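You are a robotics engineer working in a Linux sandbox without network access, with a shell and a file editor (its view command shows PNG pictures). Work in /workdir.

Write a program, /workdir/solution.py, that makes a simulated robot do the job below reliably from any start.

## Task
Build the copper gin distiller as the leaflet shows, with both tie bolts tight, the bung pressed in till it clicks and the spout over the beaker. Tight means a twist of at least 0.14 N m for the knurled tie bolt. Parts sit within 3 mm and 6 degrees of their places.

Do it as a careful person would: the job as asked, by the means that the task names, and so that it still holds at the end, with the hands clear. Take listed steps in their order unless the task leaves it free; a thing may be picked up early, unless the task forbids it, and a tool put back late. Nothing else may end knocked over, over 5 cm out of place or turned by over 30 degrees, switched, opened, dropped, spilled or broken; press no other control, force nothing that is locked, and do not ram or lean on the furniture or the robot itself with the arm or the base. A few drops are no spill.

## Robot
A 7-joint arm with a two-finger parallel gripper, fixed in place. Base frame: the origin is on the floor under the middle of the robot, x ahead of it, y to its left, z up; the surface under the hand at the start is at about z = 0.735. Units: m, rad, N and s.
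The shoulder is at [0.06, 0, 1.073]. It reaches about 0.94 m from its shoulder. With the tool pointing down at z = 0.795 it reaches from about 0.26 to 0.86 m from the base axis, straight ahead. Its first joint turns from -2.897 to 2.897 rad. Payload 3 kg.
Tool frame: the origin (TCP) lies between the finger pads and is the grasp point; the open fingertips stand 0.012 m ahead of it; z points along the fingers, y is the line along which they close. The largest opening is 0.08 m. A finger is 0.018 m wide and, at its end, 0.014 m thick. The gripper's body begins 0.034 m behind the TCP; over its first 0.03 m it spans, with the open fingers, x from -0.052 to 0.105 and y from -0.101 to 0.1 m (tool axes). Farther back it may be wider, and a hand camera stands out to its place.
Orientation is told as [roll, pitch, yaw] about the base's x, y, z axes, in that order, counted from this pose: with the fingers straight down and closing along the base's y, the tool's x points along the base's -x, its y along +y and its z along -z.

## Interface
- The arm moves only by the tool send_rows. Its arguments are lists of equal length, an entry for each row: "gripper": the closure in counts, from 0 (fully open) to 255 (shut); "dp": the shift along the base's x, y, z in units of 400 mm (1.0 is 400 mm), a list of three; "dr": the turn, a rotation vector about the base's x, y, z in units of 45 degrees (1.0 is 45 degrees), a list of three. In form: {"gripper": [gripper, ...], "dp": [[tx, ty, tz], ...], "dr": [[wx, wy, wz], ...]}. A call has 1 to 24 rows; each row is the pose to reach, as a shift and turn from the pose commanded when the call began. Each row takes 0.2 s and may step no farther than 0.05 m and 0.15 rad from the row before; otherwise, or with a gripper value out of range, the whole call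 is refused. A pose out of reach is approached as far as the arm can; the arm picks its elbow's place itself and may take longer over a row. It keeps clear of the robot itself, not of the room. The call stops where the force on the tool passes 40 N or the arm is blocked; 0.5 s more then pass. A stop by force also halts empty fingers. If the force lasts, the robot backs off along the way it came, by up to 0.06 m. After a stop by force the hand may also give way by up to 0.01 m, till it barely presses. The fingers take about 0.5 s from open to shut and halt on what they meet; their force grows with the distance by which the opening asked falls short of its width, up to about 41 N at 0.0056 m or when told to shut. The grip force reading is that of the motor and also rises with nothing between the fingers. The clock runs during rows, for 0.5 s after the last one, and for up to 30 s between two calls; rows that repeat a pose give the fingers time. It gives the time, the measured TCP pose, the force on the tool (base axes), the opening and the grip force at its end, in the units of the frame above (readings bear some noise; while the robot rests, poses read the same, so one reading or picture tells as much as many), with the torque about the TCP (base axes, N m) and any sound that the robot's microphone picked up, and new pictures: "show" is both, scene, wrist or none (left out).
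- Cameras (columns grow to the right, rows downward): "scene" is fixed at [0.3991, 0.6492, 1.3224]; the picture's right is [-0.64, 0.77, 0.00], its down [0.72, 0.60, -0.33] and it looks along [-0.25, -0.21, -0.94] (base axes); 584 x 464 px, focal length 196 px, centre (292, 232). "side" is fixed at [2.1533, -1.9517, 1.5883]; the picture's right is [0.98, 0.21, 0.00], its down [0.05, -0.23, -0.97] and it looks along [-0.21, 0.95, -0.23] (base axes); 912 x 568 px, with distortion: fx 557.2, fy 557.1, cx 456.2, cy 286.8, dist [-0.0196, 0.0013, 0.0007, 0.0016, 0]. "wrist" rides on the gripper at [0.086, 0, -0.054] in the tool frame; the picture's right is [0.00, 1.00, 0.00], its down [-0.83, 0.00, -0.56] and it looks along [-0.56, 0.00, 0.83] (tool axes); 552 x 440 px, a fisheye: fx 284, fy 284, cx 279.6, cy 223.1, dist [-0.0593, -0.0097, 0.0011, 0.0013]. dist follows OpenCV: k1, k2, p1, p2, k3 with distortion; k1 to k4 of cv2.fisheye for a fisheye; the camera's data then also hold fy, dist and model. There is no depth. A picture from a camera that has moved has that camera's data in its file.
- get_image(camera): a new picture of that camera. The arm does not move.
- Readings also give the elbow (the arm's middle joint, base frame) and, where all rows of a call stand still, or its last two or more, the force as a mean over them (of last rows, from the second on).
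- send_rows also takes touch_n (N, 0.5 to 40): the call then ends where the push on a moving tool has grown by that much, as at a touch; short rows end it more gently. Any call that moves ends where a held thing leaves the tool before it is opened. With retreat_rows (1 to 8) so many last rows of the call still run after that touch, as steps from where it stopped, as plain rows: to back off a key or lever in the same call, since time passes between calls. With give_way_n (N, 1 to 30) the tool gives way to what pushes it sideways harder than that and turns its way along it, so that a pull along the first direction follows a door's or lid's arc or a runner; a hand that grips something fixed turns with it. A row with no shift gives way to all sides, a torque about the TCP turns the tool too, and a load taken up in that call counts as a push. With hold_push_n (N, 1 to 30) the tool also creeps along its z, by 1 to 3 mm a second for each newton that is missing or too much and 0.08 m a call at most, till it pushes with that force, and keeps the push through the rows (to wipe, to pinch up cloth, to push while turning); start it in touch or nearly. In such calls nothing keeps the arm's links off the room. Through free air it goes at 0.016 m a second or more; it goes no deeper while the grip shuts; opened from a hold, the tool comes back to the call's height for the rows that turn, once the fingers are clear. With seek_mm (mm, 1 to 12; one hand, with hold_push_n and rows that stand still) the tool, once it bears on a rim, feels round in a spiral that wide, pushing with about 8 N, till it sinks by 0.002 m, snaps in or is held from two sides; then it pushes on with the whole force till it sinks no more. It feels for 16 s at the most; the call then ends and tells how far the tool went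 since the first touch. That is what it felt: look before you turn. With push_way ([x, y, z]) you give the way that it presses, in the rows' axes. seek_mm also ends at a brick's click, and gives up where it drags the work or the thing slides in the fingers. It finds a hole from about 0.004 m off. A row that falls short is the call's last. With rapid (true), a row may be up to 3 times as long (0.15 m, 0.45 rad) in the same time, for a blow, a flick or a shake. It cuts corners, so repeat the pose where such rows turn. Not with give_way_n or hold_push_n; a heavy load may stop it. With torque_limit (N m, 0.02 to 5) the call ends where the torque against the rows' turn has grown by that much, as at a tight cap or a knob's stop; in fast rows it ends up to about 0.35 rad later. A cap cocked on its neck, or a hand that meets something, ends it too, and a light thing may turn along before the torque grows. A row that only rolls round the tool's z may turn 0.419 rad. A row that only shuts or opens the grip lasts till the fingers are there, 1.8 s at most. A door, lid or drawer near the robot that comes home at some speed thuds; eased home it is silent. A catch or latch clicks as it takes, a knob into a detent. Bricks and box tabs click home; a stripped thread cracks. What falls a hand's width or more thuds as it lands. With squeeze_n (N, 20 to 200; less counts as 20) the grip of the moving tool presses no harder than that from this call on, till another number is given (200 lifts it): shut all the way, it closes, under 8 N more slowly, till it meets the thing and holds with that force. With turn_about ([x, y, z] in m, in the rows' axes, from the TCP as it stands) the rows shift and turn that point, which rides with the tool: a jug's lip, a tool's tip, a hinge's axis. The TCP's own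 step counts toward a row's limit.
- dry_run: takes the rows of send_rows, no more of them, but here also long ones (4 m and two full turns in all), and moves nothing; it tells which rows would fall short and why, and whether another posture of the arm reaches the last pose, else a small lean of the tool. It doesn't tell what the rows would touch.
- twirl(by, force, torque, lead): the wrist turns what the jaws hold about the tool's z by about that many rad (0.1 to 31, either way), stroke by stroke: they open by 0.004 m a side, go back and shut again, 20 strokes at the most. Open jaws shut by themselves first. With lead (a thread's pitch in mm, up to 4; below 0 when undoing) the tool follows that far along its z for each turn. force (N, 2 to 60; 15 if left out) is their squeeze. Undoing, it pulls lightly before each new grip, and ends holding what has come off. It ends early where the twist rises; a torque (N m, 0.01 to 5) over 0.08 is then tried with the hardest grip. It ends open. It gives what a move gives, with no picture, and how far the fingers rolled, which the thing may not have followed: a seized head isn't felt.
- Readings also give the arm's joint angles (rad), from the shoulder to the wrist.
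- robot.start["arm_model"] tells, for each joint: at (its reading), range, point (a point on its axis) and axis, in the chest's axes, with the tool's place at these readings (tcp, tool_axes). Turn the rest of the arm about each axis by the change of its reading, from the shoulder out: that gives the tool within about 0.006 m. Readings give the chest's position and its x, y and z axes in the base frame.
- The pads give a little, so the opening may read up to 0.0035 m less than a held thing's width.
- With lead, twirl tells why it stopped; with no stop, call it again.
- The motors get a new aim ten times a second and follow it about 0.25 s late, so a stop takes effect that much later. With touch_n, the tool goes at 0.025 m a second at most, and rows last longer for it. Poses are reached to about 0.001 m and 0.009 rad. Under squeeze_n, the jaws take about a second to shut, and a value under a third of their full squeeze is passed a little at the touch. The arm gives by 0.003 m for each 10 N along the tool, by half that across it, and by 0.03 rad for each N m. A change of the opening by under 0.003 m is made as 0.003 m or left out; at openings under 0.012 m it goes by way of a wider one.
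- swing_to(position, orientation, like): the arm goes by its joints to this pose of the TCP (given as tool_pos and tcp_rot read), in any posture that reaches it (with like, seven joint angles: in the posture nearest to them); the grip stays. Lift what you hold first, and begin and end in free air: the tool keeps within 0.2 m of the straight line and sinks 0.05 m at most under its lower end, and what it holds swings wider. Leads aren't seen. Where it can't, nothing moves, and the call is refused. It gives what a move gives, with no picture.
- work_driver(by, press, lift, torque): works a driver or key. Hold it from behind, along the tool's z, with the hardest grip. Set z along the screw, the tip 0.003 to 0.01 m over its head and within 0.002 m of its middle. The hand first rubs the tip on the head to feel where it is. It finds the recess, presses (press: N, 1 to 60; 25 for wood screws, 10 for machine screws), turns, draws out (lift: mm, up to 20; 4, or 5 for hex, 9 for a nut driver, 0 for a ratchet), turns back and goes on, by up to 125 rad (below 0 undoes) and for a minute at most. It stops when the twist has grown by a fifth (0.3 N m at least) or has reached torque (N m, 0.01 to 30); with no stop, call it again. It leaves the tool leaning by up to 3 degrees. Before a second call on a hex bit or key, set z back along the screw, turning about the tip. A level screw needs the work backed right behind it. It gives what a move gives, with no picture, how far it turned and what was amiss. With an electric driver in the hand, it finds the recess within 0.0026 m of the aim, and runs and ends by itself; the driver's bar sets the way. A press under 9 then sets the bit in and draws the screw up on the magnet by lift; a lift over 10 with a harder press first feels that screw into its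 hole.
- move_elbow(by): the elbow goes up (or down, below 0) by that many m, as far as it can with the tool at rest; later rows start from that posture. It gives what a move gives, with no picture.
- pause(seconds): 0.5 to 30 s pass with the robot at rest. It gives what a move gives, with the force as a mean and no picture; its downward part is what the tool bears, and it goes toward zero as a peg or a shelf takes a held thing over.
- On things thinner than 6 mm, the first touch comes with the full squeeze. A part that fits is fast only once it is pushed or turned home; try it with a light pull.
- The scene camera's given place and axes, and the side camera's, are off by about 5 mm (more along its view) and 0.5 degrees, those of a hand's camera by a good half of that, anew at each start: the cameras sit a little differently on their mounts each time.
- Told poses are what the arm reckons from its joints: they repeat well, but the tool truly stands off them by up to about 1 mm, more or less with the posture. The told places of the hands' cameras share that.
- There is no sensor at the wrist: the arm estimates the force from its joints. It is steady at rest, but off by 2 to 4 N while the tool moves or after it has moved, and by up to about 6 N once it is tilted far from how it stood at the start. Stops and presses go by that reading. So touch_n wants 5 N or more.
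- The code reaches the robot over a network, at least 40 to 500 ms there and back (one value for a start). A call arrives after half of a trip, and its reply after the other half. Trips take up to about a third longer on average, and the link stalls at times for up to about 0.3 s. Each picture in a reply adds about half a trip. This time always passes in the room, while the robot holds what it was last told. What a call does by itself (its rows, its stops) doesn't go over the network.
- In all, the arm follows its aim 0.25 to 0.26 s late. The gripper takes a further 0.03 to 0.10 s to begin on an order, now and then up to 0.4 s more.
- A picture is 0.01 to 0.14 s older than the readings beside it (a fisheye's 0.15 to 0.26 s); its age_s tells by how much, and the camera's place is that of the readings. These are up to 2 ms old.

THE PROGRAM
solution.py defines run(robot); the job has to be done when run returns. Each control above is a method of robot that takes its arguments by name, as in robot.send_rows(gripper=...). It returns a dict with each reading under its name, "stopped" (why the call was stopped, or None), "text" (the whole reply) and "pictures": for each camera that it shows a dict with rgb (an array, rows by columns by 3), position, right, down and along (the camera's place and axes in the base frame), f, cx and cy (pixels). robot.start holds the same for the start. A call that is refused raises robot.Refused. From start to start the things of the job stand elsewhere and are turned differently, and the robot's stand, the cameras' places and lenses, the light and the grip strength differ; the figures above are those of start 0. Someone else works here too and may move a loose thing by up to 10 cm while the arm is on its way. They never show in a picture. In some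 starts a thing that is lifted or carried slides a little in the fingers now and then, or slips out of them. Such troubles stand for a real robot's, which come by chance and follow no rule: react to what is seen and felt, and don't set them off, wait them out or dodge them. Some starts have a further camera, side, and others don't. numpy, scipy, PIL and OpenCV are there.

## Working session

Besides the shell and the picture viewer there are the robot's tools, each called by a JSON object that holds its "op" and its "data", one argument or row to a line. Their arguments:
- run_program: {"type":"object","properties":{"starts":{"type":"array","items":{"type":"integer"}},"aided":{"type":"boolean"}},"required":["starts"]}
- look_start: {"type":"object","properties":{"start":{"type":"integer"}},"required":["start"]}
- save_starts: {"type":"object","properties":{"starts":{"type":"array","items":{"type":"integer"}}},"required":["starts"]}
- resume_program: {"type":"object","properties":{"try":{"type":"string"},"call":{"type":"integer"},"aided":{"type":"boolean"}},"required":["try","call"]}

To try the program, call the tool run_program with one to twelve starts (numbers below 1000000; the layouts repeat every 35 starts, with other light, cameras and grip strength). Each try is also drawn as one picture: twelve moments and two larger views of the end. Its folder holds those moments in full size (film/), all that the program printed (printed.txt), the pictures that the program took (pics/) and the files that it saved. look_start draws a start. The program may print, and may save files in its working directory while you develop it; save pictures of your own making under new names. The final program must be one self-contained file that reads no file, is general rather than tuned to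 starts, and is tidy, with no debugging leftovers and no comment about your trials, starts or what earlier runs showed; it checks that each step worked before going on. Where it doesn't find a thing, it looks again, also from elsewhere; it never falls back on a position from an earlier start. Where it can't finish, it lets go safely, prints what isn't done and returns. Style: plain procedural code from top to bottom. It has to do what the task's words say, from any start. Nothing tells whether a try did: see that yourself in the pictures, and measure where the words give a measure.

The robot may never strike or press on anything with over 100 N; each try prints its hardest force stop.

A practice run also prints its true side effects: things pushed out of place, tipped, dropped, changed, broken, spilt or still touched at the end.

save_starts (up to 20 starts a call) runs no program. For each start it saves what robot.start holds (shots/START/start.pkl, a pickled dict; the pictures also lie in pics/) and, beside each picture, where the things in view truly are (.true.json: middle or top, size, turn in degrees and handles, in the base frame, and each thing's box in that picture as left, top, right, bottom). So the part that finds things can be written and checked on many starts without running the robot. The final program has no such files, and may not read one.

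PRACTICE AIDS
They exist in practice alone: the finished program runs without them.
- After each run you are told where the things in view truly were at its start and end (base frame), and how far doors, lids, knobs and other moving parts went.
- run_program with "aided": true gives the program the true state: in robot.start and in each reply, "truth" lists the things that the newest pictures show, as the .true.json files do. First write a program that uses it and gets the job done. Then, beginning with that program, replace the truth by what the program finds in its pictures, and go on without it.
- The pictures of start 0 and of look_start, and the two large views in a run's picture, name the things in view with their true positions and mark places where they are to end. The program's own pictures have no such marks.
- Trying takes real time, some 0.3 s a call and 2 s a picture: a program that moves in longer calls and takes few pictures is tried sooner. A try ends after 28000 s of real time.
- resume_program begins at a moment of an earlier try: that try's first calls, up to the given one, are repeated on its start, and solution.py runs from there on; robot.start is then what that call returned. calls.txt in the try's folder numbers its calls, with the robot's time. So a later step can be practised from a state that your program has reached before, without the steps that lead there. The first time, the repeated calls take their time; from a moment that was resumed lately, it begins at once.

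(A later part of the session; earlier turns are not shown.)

View /workdir/dev/m1.png

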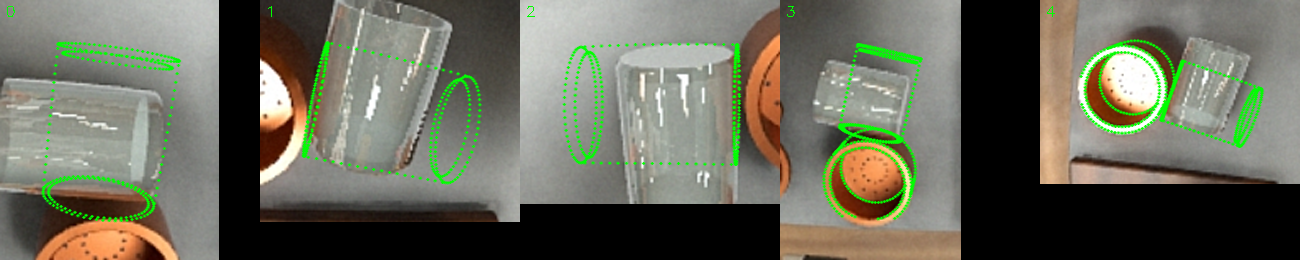

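```bash
cd /workdir/dev; wc -l head.py v1_shapes.py v2_kit.py v3_vision.py v4_find.py m1_arm.py m2_plan.py m3_look.py m4_job.py m5_bolts.py dbg.py
```

```text
    7 head.py
  147 v1_shapes.py
   56 v2_kit.py
  234 v3_vision.py
  213 v4_find.py
  104 m1_arm.py
  269 m2_plan.py
  220 m3_look.py
  309 m4_job.py
   86 m5_bolts.py
   62 dbg.py
 1707 total
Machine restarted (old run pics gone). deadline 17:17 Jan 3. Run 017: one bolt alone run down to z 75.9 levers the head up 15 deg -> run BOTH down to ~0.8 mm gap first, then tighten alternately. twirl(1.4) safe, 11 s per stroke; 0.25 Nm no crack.
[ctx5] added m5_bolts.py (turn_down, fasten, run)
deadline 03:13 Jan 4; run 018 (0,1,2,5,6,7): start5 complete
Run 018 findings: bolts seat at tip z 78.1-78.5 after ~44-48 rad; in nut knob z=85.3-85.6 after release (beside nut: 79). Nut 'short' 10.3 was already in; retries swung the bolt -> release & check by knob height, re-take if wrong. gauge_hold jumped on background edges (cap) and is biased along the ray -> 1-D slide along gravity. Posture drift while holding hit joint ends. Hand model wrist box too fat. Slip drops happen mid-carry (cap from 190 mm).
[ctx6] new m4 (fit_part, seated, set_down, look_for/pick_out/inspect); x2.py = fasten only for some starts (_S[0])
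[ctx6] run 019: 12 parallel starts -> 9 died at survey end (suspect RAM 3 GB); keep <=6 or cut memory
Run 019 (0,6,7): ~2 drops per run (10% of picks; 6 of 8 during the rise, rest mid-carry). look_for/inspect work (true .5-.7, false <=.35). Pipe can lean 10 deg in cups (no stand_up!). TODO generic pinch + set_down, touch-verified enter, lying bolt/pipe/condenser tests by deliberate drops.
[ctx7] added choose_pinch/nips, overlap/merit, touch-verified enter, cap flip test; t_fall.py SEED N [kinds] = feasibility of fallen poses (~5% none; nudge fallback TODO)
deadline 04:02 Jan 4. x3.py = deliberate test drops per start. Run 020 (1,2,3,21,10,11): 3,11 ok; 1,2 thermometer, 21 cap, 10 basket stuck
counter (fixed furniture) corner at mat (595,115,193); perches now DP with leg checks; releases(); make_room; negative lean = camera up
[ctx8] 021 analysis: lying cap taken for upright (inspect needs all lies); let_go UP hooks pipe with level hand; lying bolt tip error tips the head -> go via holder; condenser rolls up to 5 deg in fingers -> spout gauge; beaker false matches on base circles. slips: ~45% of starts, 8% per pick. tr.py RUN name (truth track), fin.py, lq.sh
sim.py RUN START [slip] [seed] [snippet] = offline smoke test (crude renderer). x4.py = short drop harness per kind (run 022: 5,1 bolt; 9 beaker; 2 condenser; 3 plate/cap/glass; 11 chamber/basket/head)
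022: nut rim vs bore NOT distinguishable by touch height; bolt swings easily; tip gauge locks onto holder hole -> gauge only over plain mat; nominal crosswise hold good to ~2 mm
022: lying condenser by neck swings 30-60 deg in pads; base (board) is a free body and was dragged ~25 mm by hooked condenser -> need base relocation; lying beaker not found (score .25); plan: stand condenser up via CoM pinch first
```

```bash
cd /workdir/dev; cat m4_job.py
```

```text
# ---------------------------------------------------------------- taking and placing

SQUEEZE = 30
# The leaflet's steps: the part, what takes it, its seat on that, how deep it goes in, and how far it stays proud (mm).
TIER = [('cap', 'plate', (0, 0, 13), 10.7), ('glass', 'plate', (0, 0, 9), 4)]
STEPS = [('beaker', 'base', (*RING, 14), 4), ('thermometer', 'base', (*WELL, 78), 24), ('bung', 'base', (*PORT, 79.8), 12, 7),
         ('plate', 'base', (0, 0, 84.2), 4), *TIER, ('plate', 'glass', (0, 0, 24.1), 4), *TIER, ('plate', 'glass', (0, 0, 24.1), 4), *TIER,
         ('chamber', 'glass', (0, 0, 24.1), 4), ('basket', 'chamber', (0, 0, 8), 32, 14), ('head', 'chamber', (0, 0, 36), 4),
         *[('bolt', 'base head', (*nut, 77), 152, 8.5) for nut in NUTS],
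         ('condenser', 'base', (*POST, 89.2), 21), ('pipe', 'head condenser', (0, 0, 31), 13)]


def centred(kind, hold):
    """A part's pose in the tool's axes once the pads have closed on it."""
    x, _, z = inverse(hold)[:3, 3]
    point, line = np.array([0, 0, z]), hold[:3, 2]
    if kind == 'pipe':
        point, line = (point + [np.copysign(0.0625, x), 0, 0], line) if abs(x) > 0.03 else ([0, 0, 0.0515], hold[:3, 0])
    R = turn_between(line, line * [1, 0, 1]) @ hold[:3, :3]
    return pose(carry(hold, point) * [1, 0, 1] - R @ point, R)


def holds(thing):
    return abs(STATE['gap'] - thing['width'] + 0.0005) < 0.0035


def take(robot, thing, grip, direct):
    """Pick a part up, to seat it directly or only to move it; False if it is no longer there or the fingers missed it."""
    opening = thing['width'] + SPARE
    set_jaws(robot, opening)
    if not travel(robot, backed(thing['T'] @ grip, STANDOFF)) or not confirm(thing, snap(robot)):
        return False
    move(robot, backed(thing['T'] @ grip, 0.03), 0.02)
    blocked = move(robot, thing['T'] @ grip, 0.005, 1, touch_n=8)['stopped']
    if not blocked and confirm(thing, snap(robot)):
        if np.linalg.norm((thing['T'] @ grip - STATE['tool'])[:3, 3]) > 0.0008:
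            move(robot, thing['T'] @ grip, 0.002, 1, touch_n=8)
        thing['hold'] = inverse(STATE['tool']) @ thing['T']
        set_jaws(robot, 0, 2, squeeze_n=SQUEEZE)
        if direct:
            thing['hold'] = centred(thing['kind'], thing['hold'])
        else:
            thing['width'] = max(STATE['gap'], 0.006)
        lift = 0.025 * UP
        if thing['T'][2, 2] > 0.97:
            lift = thing['T'][:3, 2] * (thing.get('sunk', 0.05 if thing['kind'] == 'bolt' else 0.015) + 0.01)
        if holds(thing) and not move(robot, shifted(STATE['tool'], lift), 0.008)['stopped']:
            return True
        set_jaws(robot, opening)
    move(robot, backed(STATE['tool'], STANDOFF), 0.02)
    return False


def gauge_hold(thing, view, doubt):
    """Measure how the part sits in the fingers, where it may have slid down or swung. In doubt, the view counts for more."""
    kind, tool = thing['kind'], STATE['tool']
    T, axes = tool @ thing['hold'], tool[:3, :3]
    lever = middle(kind, T) - tool[:3, 3]
    moves = np.block([[axes, np.cross(axes.T, lever).T], [np.zeros((3, 3)), axes]])
    slide = np.r_[axes @ (axes[2] * [1, 0, 1]), 0, 0, 0] * 0.002
    spin = np.r_[np.cross(T[:3, 2], lever), T[:3, 2]] * 0.03 * (kind in ('head', 'condenser', 'pipe'))
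    shift = 0.0006 if doubt else 0.00015
    swing = (0.002 if doubt or kind in ('pipe', 'condenser') else 0.0002) / max(0.03, np.linalg.norm(lever))
    roll = (0.1 if doubt else 0.03) if kind == 'pipe' else 0.005
    loose = np.c_[moves * [shift, 0.0004, shift, roll, swing, 0.005], slide, spin]
    if kind == 'bolt':
        kind, loose = 'knob', np.c_[np.r_[axes * shift, np.zeros((3, 3))], slide]
    thing['score'], T = refit(kind, T, [view], loose, [(other['kind'], other['T']) for other in built()], 1.04 if doubt else 1.2)
    if kind == 'condenser':
        T = swivel('spout', T, [view], 0 * UP, [0.05 * UP], [(kind, T)])
    if kind == 'knob' and thing['hold'][2, 2] > -0.7:
        T = swivel('tip', T, [view], 0.16 * UP, thing['hold'][1:3, :3] * [[0.03], [0.008]], [(kind, T)])
    thing.update(T=T, hold=inverse(tool) @ T)


def gauge_still(view, supports, held=None):
    """Measure, from the arm's present posture, where the still is and where the parts are that take the next one."""
    def screens(thing):
        return [(other['kind'], other['T']) for other in built() + [held] if other and other is not thing]
    base = built()[0]
    change = fit('base', base['T'], [view], (0.001, 0.001, 0.0007, 0, 0, 0.001), (3, 2, 2), screens(base)) @ inverse(base['T'])
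    for thing in built():
        thing['T'] = change @ thing['T']
    for thing in supports:
        if thing is not base:
            freedom = (0.0006, 0.0006, 0.0002, 0, 0, 0.01 * (thing['kind'] not in ROUND))
            thing['T'] = fit(thing['kind'], thing['T'], [view], freedom, (3, 2, 2), screens(thing))


def seat_of(step):
    """Where a step's part belongs, going by the latest poses of what takes it."""
    base, supports = built()[0]['T'], [thing['T'] for thing in step['on']]
    place, R = supports[0][:3, 3] + base[:3, :3] @ step['at'], base[:3, :3]
    if step['kind'] in ('plate', 'glass', 'chamber', 'head'):
        inward = (base[:3, 3] - place) * [1, 1, 0]
        place += inward * min(0.8, 0.0009 / (np.linalg.norm(inward) + 1e-9))
    if step['kind'] == 'bolt' and len(supports) > 1:
        ears = carry(supports[1], [(x / 1000, y / 1000, 0.01) for x, y in NUTS])
        R = turn_between(UP, ears[np.linalg.norm(ears - place, axis=1).argmin()] - place) @ R
    if step['kind'] == 'pipe':
        span = (supports[1] - supports[0])[:3, 3] * [1, 1, 0]
        place, R = place + span / 2, turn_z(np.arctan2(span[1], span[0]))
    return pose(place, R @ turn_z(step['spin']))


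def tool_at(thing, step, height, aside=(0, 0)):
    """The tool's pose when the held part is so high over its seat and so far aside. A bolt pivots in the head's ear."""
    lean = turn_between(UP, [-aside[0], -aside[1], 0.15 - height]) if step['depth'] - height > 0.1 else np.eye(3)
    return seat_of(step) @ pose([*aside, height], lean) @ inverse(thing['hold'])


def choose_spin(thing, step):
    """Turn the seat about its axis, as far as the part allows, to suit the hand and the arm. False if no way fits."""
    kind = thing['kind']
    spins = np.arange(0, 2 * np.pi, np.pi / 18 if kind in ROUND else 2 * np.pi if kind == 'condenser' else np.pi)
    tools = seat_of({**step, 'spin': 0}) @ pose(step['proud'] * UP, turn_z(spins)) @ inverse(thing['hold'])
    cost = strain(tools, (step['depth'] + 0.025) * UP, thing['width'] + 0.008, cloud(others(thing)))
    cost += 0.05 * np.abs(postures(tools)[0] - STATE['q']).max(1)
    if step['depth'] > 0.1:
        cost -= 2 * tools[:, :3, 0] @ unit(built()[0]['T'][:3, :3] @ step['at'] * [1, 1, 0])
    step['spin'] = spins[cost.argmin()]
    return np.isfinite(cost.min())


def aim(robot, thing, step, height, aside=(0, 0), doubt=False):
    """Measure the held part and its seat anew, and bring it so high over the seat. False if that fails."""
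    if not holds(thing):
        return False
    view = snap(robot)
    gauge_hold(thing, view, doubt)
    gauge_still(view, step['on'], thing)
    return move(robot, tool_at(thing, step, height, aside), 0.005, 1, touch_n=8)['stopped'] != 'out of reach' and holds(thing)


def enter(robot, thing, step, mouth, enough, floor, bears=True):
    """Lower the held part from just over a hole's mouth toward the floor (heights over its seat), trying again in
    widening rings round it till the part gets low enough and, if it should, bears on something there."""
    rings = [turn_z(np.radians([0, 180, 60, 240, 120, 300]) + 0.5 * k)[:, :2, 0] * 0.0015 * (k + 1) for k in range(2)]
    for tries, aside in enumerate(np.vstack([np.zeros((2, 2)), *rings])):
        if not aim(robot, thing, step, mouth + 0.002, aside, doubt=tries % 6 == 1):
            return False
        touched = move(robot, tool_at(thing, step, floor, aside), 0.0015, touch_n=6)['stopped']
        short = (STATE['tool'] @ thing['hold'] - seat_of(step))[2, 3]
        report(thing['kind'], 'short', short, bool(touched))
        if short < enough and (touched or not bears) or not holds(thing):
            return holds(thing)
        move(robot, shifted(STATE['tool'], (mouth + 0.004 - short) * UP), 0.004, 1)
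    return False


def put(robot, thing, step):
    """Carry the held part to its seat and lower it in. False if it would not go in, or if it slipped out on the way."""
    kind, depth, proud = thing['kind'], step['depth'], step['proud']
    if not (choose_spin(thing, step) and travel(robot, tool_at(thing, step, depth + 0.025), thing)
            and aim(robot, thing, step, depth + 0.005)):
        return False
    if depth > 0.1:
        home = (enter(robot, thing, step, depth, depth - 0.009, depth - 0.012, False) and aim(robot, thing, step, 0.07)
                and aim(robot, thing, step, 0.018) and enter(robot, thing, step, 0.0125, 0.011, 0.0025))
    elif kind in ('basket', 'bolt'):
        home = enter(robot, thing, step, depth, proud + 0.005, proud - 0.0015, False)
    else:
        home = enter(robot, thing, step, depth, proud + min(0.6 * (depth - proud), 0.005), proud - 0.006)
    if not home and holds(thing):
        move(robot, tool_at(thing, step, depth + 0.025), 0.008, touch_n=10)
    return home


def let_go(robot, thing):
    thing['T'] = STATE['tool'] @ thing['hold']
    set_jaws(robot, thing['width'] + 0.008)
    move(robot, shifted(STATE['tool'], 0.04 * UP) if STATE['tool'][2, 2] < -0.7 else backed(STATE['tool'], 0.05), 0.01, 1)


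def set_down(robot, thing):
    goal = choose_release(thing)
    if goal is not None and travel(robot, shifted(goal, 0.04 * UP), thing):
        move(robot, goal, 0.004, 2, touch_n=6)
    report('set down', thing['kind'], goal is not None, dict(T=STATE['tool'] @ thing['hold']))
    let_go(robot, thing)


def offset(kind, T, seat):
    """How far the farthest point of a part is from where its seat would have it."""
    hull = SHAPES[kind]['hull']
    if kind in ROUND:
        seat = seat @ pose(rotation=turn_z(heading(inverse(seat) @ T)))
    seats = [seat, seat @ pose(rotation=turn_z(np.pi))][:1 + (kind in ('head', 'pipe'))]
    return min(np.linalg.norm(carry(T, hull) - carry(place, hull), axis=1).max() for place in seats)


def seated(robot, thing, step, views):
    """Whether the views show a part, which has left the fingers, in its seat; if so it counts to the still."""
    kind, screens = thing['kind'], screens_for(thing)
    seat = shifted(seat_of(step), step['proud'] * (kind != 'basket') * UP)
    freedom = (0.001, 0.001, 0.002 if kind == 'bung' else 0.0002, 0, 0, 0.03 * (kind not in ROUND))
    start = pose([*thing['T'][:2, 3], seat[2, 3]], seat[:3, :3]) if offset(kind, thing['T'], seat) < 0.02 else seat
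    sitting = fit(kind, start, views, freedom, (4, 3, 2, 2), screens)
    if kind == 'condenser':
        sitting = swivel('spout', sitting, views, 0 * UP, [0.05 * UP], [(kind, sitting)])
    score = judge(kind, sitting, views, 0, screens)
    best, free = refit(kind, sitting, views, freedom_of(kind, sitting, 0.002, 0.04), screens)
    report(kind, 'placed', score, dict(T=sitting), 'free', best, dict(T=free), offset(kind, sitting, seat), offset(kind, free, seat))
    if best < 0.3 or not (offset(kind, free, seat) < 0.0028 or score > 0.8 * best and offset(kind, sitting, seat) < 0.0035):
        return False
    thing.update(T=sitting, placed=True)
    if kind == 'bolt' and not 0.005 < (reach_knob(robot, thing) or 0) < 0.0098:
        thing['placed'] = False
    return thing['placed']


def press_bung(robot, bung, step):
    """Press the bung home with the shut fingertips, harder each time, till it clicks."""
    tools = seat_of(step) @ pose([0, 0, 0.0257 + 0.012], [leaning(yaw, 0) for yaw in np.arange(0, 6.2, 0.26)])
    cost = strain(tools, 0.04 * UP, 0, cloud(others(bung))) + 0.3 * np.abs(postures(tools)[0] - STATE['q']).max(1)
    home = tools[cost.argmin()]
    set_jaws(robot, 0)
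    if not travel(robot, shifted(home, 0.04 * UP)):
        return False
    for force in (20, 28, 36):
        move(robot, shifted(home, 0.014 * UP), 0.01)
        reply = move(robot, shifted(home, -0.018 * UP), 0.0016, touch_n=force)
        report('bung', (STATE['tool'] - home)[2, 3], reply.get('heard'))
        if reply.get('heard'):
            break
    move(robot, shifted(home, 0.04 * UP), 0.01)
    bung['T'] = seat_of(step)
    return bool(reply.get('heard'))


def fit_part(robot, thing, step, grip, direct):
    """One try at a part. True if it sits in its seat; else its pose is the last one known, and the fingers are empty."""
    if not take(robot, thing, grip, direct):
        return False
    step['misses'] = 0
    if direct and put(robot, thing, step):
        let_go(robot, thing)
        return step['on'][0]['kind'] != 'sheath' and seated(robot, thing, step, [snap(robot)])
    set_jaws(robot, 0, 2)
    if STATE['gap'] > 0.002:
        set_down(robot, thing)
    else:
        report('LOST', thing['kind'], dict(T=STATE['tool'] @ thing['hold']))
        let_go(robot, thing)
    return False


def make_room(robot, thing, step):
    """Move off a loose part that keeps the hand from a thing, and find it again. False if there is none to move."""
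    tree, choices = cKDTree(cloud([thing])), []
    for other in others(thing, *built()):
        distance = tree.query(cloud([other]))[0].min()
        if other['kind'] in KIT and distance < 0.12:
            cost, grip, other['width'] = choose_pinch(other)
            if np.isfinite(cost):
                choices.append((min(choose_pinch(thing, other)[0], 50) + 100 * distance, other, grip))
    if choices:
        _, other, grip = min(choices, key=lambda choice: choice[0])
        report('make room', other['kind'])
        fit_part(robot, other, step, grip, False)
        THINGS[:] = others(other)
        look_for(robot, other['kind'], [other['T']])
    return bool(choices)


def next_seat(thing, on, at, depth, proud=0):
    """The figures of the seat into which a part is to go. A bolt that has fallen over first goes back into a free holder,
    from where it can be taken end on."""
    supports = [[other for other in built() if other['kind'] == name][-1] for name in on.split()]
    if thing and thing['kind'] == 'bolt' and thing['T'][2, 2] < 0.8:
        tree = cKDTree(cloud(others(thing)))
        holder = max(in_holders('bolt'), key=lambda T: tree.query(carry(T, 0.12 * UP))[0])
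        supports, at, depth, proud = [dict(kind='sheath', T=holder)], (0, 0, 0), 50, 20
    return dict(on=supports, at=np.array(at) / 1000, depth=depth / 1000, proud=proud / 1000, spin=0)


def do_step(robot, kind, *figures):
    """Fit one part, finding and taking it anew where it was moved, fell or does not sit right. False if that keeps failing."""
    thing, step = None, dict(next_seat(None, *figures), kind=kind, misses=0)
    for tries in range(12):
        seat = shifted(seat_of(step), step['proud'] * UP)
        loose = [thing] if thing else [other for other in THINGS if other['kind'] == kind and not other.get('placed')]
        guesses = [seat]
        if loose:
            ways = [(choose_grip(other, seat_of({**step, **next_seat(other, *figures)})), other) for other in loose]
            (cost, grip, width), thing = min(ways, key=lambda way: way[0][0])
            direct = np.isfinite(cost) and step['misses'] % 3 < 2
            if not direct:
                cost, grip, width = choose_pinch(thing)
            if not np.isfinite(cost) and make_room(robot, thing, step):
                continue
            thing['width'] = width
            step.update(next_seat(thing, *figures), misses=step['misses'] + 1)
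            if np.isfinite(cost) and fit_part(robot, thing, step, grip, direct):
                break
            step.update(next_seat(None, *figures))
            THINGS[:], guesses = others(thing), [thing['T'], seat]
        thing = look_for(robot, kind, guesses, tries % 2)
        if not (thing or loose) or step['misses'] > 4:
            return False
        if thing and np.linalg.norm((thing['T'] - seat)[:2, 3]) < 0.02:
            thing['sunk'] = step['depth']
            if seated(robot, thing, step, thing['views']):
                break
    else:
        return False
    THINGS[:] = others(thing) + [thing]
    return kind != 'bung' or press_bung(robot, thing, step)
```

```bash
cd /workdir/dev; cat m3_look.py m5_bolts.py
```

```text
# ---------------------------------------------------------------- looking round

KIT = dict(condenser=(1, 0.3), pipe=(1, 0.3), bolt=(2, 0.28), head=(1, 0.28), chamber=(1, 0.36), plate=(3, 0.3),
           glass=(3, 0.22), bung=(1, 0.3), cap=(3, 0.22), thermometer=(1, 0.33), basket=(1, 0.38), beaker=(1, 0.26))


def add(kind, T, **notes):
    THINGS.append(dict(kind=kind, T=T, **notes))
    return THINGS[-1]


def built():
    return [thing for thing in THINGS if thing['kind'] == 'base' or thing.get('placed')]


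def look_from(robot, goals, dislike=0):
    """A picture from the handiest of some tool poses, as a list of one view or none."""
    q, cost = postures(goals)
    cost = cost + dislike + 0.1 * np.abs(q - STATE['q']).max(1)
    roomy = (k for k in np.argsort(cost) if np.isfinite(cost[k]) and room_at(q[k:k + 1])[0] > 0.027)
    for _, k in zip(range(3), roomy):
        if travel(robot, goals[k]):
            return [snap(robot)]
    return []


def look_at(robot, point, distance, yaw, lean):
    """A picture with the point near its middle, taken about so far off and with the tool about so turned."""
    ways = lattice([0, 0.03, 0.06, 0.1, 0.15], np.arange(-3, 3.1, 0.5), [0, -0.2, 0.2, -0.4, 0.4])
    R = np.array([leaning(yaw + a, lean + b) for _, a, b in ways])
    eyes = point - (distance + ways[:, :1]) * (R @ MOUNT[:3, :3] @ unit([0, -0.15, 1]))
    return look_from(robot, pose(eyes - R @ MOUNT[:3, 3], R), ways ** 2 @ [150, 2, 6])


def bearing_of(point):
    return np.arctan2(point[1], point[0] - ARM['points'][0, 0])


def sweep(robot, flip=0):
    """Pictures along the whole mat, by turns from its front and from its back."""
    views, ways = [], lattice([0, 0.04, 0.08], np.arange(-0.6, 0.61, 0.2), np.arange(-0.8, 0.1, 0.1))
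    R = np.array([leaning(heading(STATE['mat']) + np.pi / 2 + a, lean) for _, a, lean in ways])
    for k in range(8):
        y, lean = ((-0.19, -0.2), (-0.03, -0.45))[(k + flip) % 2]
        eyes = carry(STATE['mat'], [0.48 - 0.12 * k, y, 0.33]) + ways[:, :1] * UP
        views += look_from(robot, pose(eyes - R @ MOUNT[:3, 3], R), (ways - [0, 0, lean]) ** 2 @ [150, 1, 6])
    return views


def survey(robot):
    """Find the base, calibrate the hand camera on it, and find the scenery and the parts. Gives the base, or None."""
    move(robot, pose([*STATE['tool'][:2, 3], 1.13], STATE['tool'][:3, :3]))
    views = []
    for radius in (0.42, 0.52):
        for a in np.array([0.95, 0, -0.95]) * np.copysign(1, STATE['q'][0]):
            goal = pose(ARM['points'][0] * [1, 1, 0] + [radius * np.cos(a), radius * np.sin(a), 1.13], leaning(a, -0.15))
            swing(robot, goal, postures(goal[None])[0][0])
            views.append(snap(robot))
        score, STATE['mat'] = find_base(views, TABLE + MAT_HEIGHT)
        if score > 0.15:
            break
    else:
        return None
    base, leaflet = add('base', STATE['mat']), add('leaflet', find_scenery('leaflet', views, np.arange(-0.5, 0.51, 0.08))[1])
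    counter = add('counter', base['T'] @ pose(COUNTER))
    centre, close = carry(base['T'], [0.03, 0, 0.08]), []
    for yaw, lean in ((3.0, -0.25), (1.5, 0), (0, -0.5), (0, 0.15), (-1.5, -0.3)):
        close += look_at(robot, centre, 0.22, bearing_of(centre) + yaw, lean)
    STATE['mat'] = base['T'] = calibrate(base['T'], close)
    for yaw in (-0.6, 0.6):
        close += look_at(robot, carry(base['T'], [0.43, 0.05, 0.1]), 0.25, heading(base['T']) + np.pi / 2 + yaw, -0.1)
    close += sweep(robot)
    STATE['mat'] = base['T'] = fit('base', STATE['mat'], views + close, (0.01, 0.01, 0.01, 0, 0, 0.05), (3, 3) + (2,) * 8, lens=True)
    balance_white(views + close)
    leaflet['T'] = fit('leaflet', leaflet['T'], views + close, (0.01, 0.01, 0, 0, 0, 0.1), (8, 6, 4, 3, 2))
    counter['T'] = add('holders', STATE['mat'])['T'] @ pose(COUNTER)
    for kind in ('bin', 'box'):
        score, T = find_scenery(kind, views + close, [0])
        if score > 0.26:
            add(kind, T)
    take_stock(close)
    for cap in [thing for thing in THINGS if thing['kind'] == 'cap']:
        if close_in('cap', upended('cap', cap['T']), cap['views'])[0] > close_in('cap', cap['T'], cap['views'])[0]:
            THINGS[:] = others(cap)
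            inspect(robot, 'cap', cap['T'])
    for kind in missing():
        look_for(robot, kind, [])
    return base


def missing():
    return [kind for kind, (count, _) in KIT.items() for _ in range(count - sum(thing['kind'] == kind for thing in THINGS))]


def stand_up(kind, T, views):
    """A part in a holder has its foot there; one on level ground is exactly upright, unless the views clearly show it tilted."""
    centre, pivot = middle(kind, T), holder_of(kind, T)
    if pivot is not None:
        R = turn_between(T[:3, 2], carry(T, 2 * SHAPES[kind]['middle'] * UP) - pivot) @ T[:3, :3]
        T = pose(pivot - (pivot[2] - STATE['mat'][2, 3]) * R[:, 2], R)
        return fit(kind, T, views, freedom_of(kind, T, 0.002, 0.05), (3, 2, 2), screens_for(None))
    R = turn_between(T[:3, 2], UP) @ T[:3, :3]
    upright = pose(centre - R @ SHAPES[kind]['middle'], R)
    foot = ground(carry(upright, SHAPES[kind]['hull'][SHAPES[kind]['hull'][:, 2] < 0.002]))
    if kind in HOLDERS or T[2, 2] < 0.95 or np.ptp(foot) > 0 or abs(upright[2, 3] - foot[0]) > 0.003:
        return T
    poses = shifted(upright, lattice(*[np.arange(-0.004, 0.0041, 0.001)] * 2, [foot[0] - upright[2, 3]]))
    upright = poses[rate(kind, poses, views, 0.0007, 120).argmax()]
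    upright = fit(kind, upright, views, (0.003, 0.003, 0.0007, 0, 0, 0.05 * (kind not in ROUND)), (3, 2, 2))
    return upright if judge(kind, upright, views, 0) > 0.85 * judge(kind, T, views, 0) else T


def screens_for(thing):
    return [(other['kind'], other['T']) for other in others(thing) if other['kind'] in ('base', 'holders') or other.get('placed')]


def overlap(kind, T):
    """The share of a part that would have to be within the ground or other things at this pose."""
    points, size = carry(T, SHAPES[kind]['hull']), len(SHAPES[kind]['hull'])
    shared = np.mean(points[:, 2] < ground(points) - 0.003)
    for other in THINGS:
        between = inverse(other['T']) @ T
        shared += inside(SHAPES[other['kind']], carry(between, SHAPES[kind]['hull'])).mean()
        shared += inside(SHAPES[kind], carry(inverse(between), SHAPES[other['kind']]['hull'])).sum() / size
    return shared


def merit(kind, score, T):
    return score * (1 - overlap(kind, T)) ** 2


def upended(kind, T):
    return T @ pose(2 * SHAPES[kind]['middle'] * UP, turn([0, np.pi, 0]))


def take_stock(views):
    """Add to the known things the missing parts that the views show."""
    def accept(score, T):
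        centre = middle(kind, T)
        apart = all(np.linalg.norm(centre - middle(kind, thing['T'])) > 0.018 for thing in THINGS if thing['kind'] == kind)
        if kind in missing() and apart and merit(kind, score, T) > KIT[kind][1]:
            add(kind, stand_up(kind, T, nearest(views, centre)), views=nearest(views, centre), score=score)
    for kind in dict.fromkeys(missing()):
        for view in views:
            cover(view, [thing for thing in THINGS if thing['kind'] != 'holders'])
        for T in in_holders(kind):
            accept(*close_in(kind, T, views, screens_for(None)))
        if kind in missing():
            spins = np.radians(np.arange(0, 360, 45) if kind in ('head', 'condenser') else [0])
            spots = table_spots(kind)
            rough = search(kind, views, spots[spots[:, 2] < STATE['mat'][2, 3] + 0.02], turn_z(spins), KIT[kind][0] + 3)
            for score, T in sorted([close_in(kind, T, views) for T in rough], key=lambda entry: -merit(kind, *entry)):
                accept(score, T)
    for view in views:
        cover(view, [])


def confirm(thing, view):
    """Whether a loose part is still where it was; if so, the view sharpens its pose."""
    kind = thing['kind']
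    thing['score'], T = refit(kind, thing['T'], [view], freedom_of(kind, thing['T'], 0.0015, 0.07), screens_for(thing))
    if thing['score'] < 0.3 or np.linalg.norm(middle(kind, T) - middle(kind, thing['T'])) > 0.006:
        return False
    thing['views'] = [view] + [old for old in thing['views'] if judge(kind, T, [old], 0) > 0.08][:3]
    T = fit(kind, T, thing['views'], freedom_of(kind, T), (3, 2, 2, 2), screens_for(thing))
    thing['T'] = stand_up(kind, T, thing['views'])
    return True


def matches(kind, views, spots, guesses, count):
    """Scores and poses for a missing part, best first: near the guessed poses and so many on the spots for each way to lie."""
    for view in views:
        cover(view, [thing for thing in others(*built()) if thing['kind'] != 'holders'])
        explain(view, screens_for(None))
    rough = list(guesses)
    for lie in [(0, 0), *LIES[kind]]:
        rough += [T for T in search(kind, views, spots, headings(kind, *lie), 10) if overlap(kind, T) < 0.33][:count]
    for view in views:
        cover(view, [])
    found = [close_in(kind, T, views, screens_for(None)) for T in rough]
    return sorted([(merit(kind, score, T), T) for score, T in found], key=lambda entry: -entry[0])


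def inspect(robot, kind, T):
    """Look closely, from three sides, where a missing part seems to be, and add it to the known things. None if it isn't there."""
    centre, views = middle(kind, T), []
    add(kind, T)
    for yaw in (0, 1.7, -1.7):
        views += look_at(robot, centre, 0.14 + 0.7 * size_of(kind), bearing_of(centre) + yaw, -0.1)
    THINGS.pop()
    guesses = [T] if kind == 'glass' else [T, upended(kind, T)]
    found = matches(kind, views, spots_round(kind, centre, 0.008 + 0.5 * size_of(kind)), guesses, 2)
    report('inspect', kind, *[x for score, T in found[:4] for x in (score, dict(T=T))])
    score, T = found[0]
    return add(kind, stand_up(kind, T, views), views=views, score=score) if score > KIT[kind][1] else None


def pick_out(robot, kind, views, spots, guesses):
    """The missing part that the views show at one of the guessed poses or anywhere on the spots, however it lies, or None."""
    found = [entry for entry in matches(kind, views, spots, guesses, 3) if entry[0] > 0.45 * KIT[kind][1]]
    report('found', kind, *[x for score, T in found[:4] for x in (score, dict(T=T))])
    if found:
        scores, poses = map(np.array, zip(*found))
        for T in peaks(kind, poses, scores, 3):
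            if inspect(robot, kind, T):
                return THINGS[-1]
    return None


def look_for(robot, kind, guesses, flip=1):
    """Find a missing part: round the first of the guessed poses, then all over the table. None if it isn't seen."""
    views, thing = [], None
    if guesses:
        centre = np.r_[middle(kind, guesses[0])[:2], STATE['mat'][2, 3]]
        for yaw, lean in ((0, -0.4), (1.7, -0.1), (-1.7, -0.1)):
            views += look_at(robot, centre, 0.33, bearing_of(centre) + yaw, lean)
        thing = pick_out(robot, kind, views, spots_round(kind, centre, 0.2), guesses + in_holders(kind))
    return thing or pick_out(robot, kind, views + sweep(robot, flip), table_spots(kind), in_holders(kind))

# ---------------------------------------------------------------- the tie bolts

STROKE, PITCH, TIGHT = 1.4, 0.001, 0.22


def astride(bolt, roll, rise=0.0):
    """The tool with its fingers round a bolt's knob, rolled from where both are equally far from the dome."""
    return shifted(grip_on(0.159, 0, bolt['yaw'] - roll), carry(bolt['T'], [0, 0, 0.16]) + (rise - 0.16) * UP)


def find_knob(robot, bolt, rise):
    """Measure a knob from both ends of a stroke. Gives how high it stands over the head's ear, or None."""
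    head, views = [thing for thing in built() if thing['kind'] == 'head'][0], []
    for roll in (STROKE / 2, -STROKE / 2):
        move(robot, astride(bolt, roll, rise), 0.01, 2)
        views.append(snap(robot))
    score, bolt['T'] = refit('knob', bolt['T'], views, np.diag([0.001, 0.001, 0.0015, 0, 0, 0]))
    report('knob', score, bolt)
    return (bolt['T'] - head['T'])[2, 3] + 0.142 if score > 0.3 else None


def reach_knob(robot, bolt):
    """Bring the open fingers over a knob. Gives how high it stands over the head's ear, or None."""
    options = []
    for bolt['yaw'] in heading(built()[0]['T']) + np.array([0.5, -0.5]) * np.pi:
        q, awkward = postures([astride(bolt, 0)])
        options.append((awkward[0] + abs(q[0, 6] - ARM['limits'][6].mean()), bolt['yaw']))
    bolt['yaw'] = min(options)[1]
    set_jaws(robot, 0.035)
    return find_knob(robot, bolt, 0.025) if travel(robot, astride(bolt, 0, 0.04)) else None


def turn_down(robot, bolt, gap, torque):
    """Turn a bolt till its knob is within the gap over the ear or the twist has reached the torque, in short strokes
    that keep the fingers off the dome. Gives how far it turned and whether the twist ended it."""
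    turned_by, stopped = 0, False
    if reach_knob(robot, bolt) is not None:
        while not stopped and turned_by < 90:
            strokes = int(((find_knob(robot, bolt, 0) or gap) - gap) / PITCH * 2 * np.pi / STROKE)
            for _ in range(min(strokes, 10)):
                move(robot, astride(bolt, -STROKE / 2), 0.01, 2)
                reply = note(robot.twirl(by=STROKE, force=15, torque=torque, lead=PITCH * 1000))
                turned_by += reply['fingers rolled']
                bolt['T'] = shifted(bolt['T'], -PITCH * reply['fingers rolled'] / (2 * np.pi) * UP)
                stopped = 'torque asked' in (reply['stopped'] or '')
                if stopped:
                    break
            if strokes <= 10:
                break
    move(robot, shifted(STATE['tool'], 0.04 * UP), 0.01)
    report('turned', turned_by, stopped, bolt)
    return turned_by, stopped


def fasten(robot):
    """Run both bolts down before either bears on the head, which it would tip; then tighten them by turns."""
    bolts = [thing for thing in built() if thing['kind'] == 'bolt']
    for bolt in bolts[::-1]:
        turn_down(robot, bolt, 0.0006, 0.1)
    done = 0
    for bolt, torque in zip(bolts * 4, [0.1] + [TIGHT] * 7):
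        turned_by, stopped = turn_down(robot, bolt, -0.003, torque)
        done = (done + 1 if turned_by < 0.3 else 1) if stopped and torque == TIGHT else 0
        if done == 2:
            return True
    return False


def run(robot):
    learn_arm(robot.start)
    note(robot.start)
    STATE['grip'] = 0
    if not THINGS and not survey(robot):
        print('Not done: the still was not found, so nothing is built.')
        return
    for number, step in list(enumerate(STEPS))[len(built()) - 1:]:
        if step[0] == 'condenser' and not fasten(robot):
            print('Not done: the tie bolts are not both tight; the condenser and the pipe are not fitted.')
            break
        if not do_step(robot, *step):
            print('Not done:', ', '.join(later[0] for later in STEPS[number:]) + '.')
            break
    else:
        print('The still is built.')
    move(robot, shifted(STATE['tool'], 0.06 * UP), 0.02)
```

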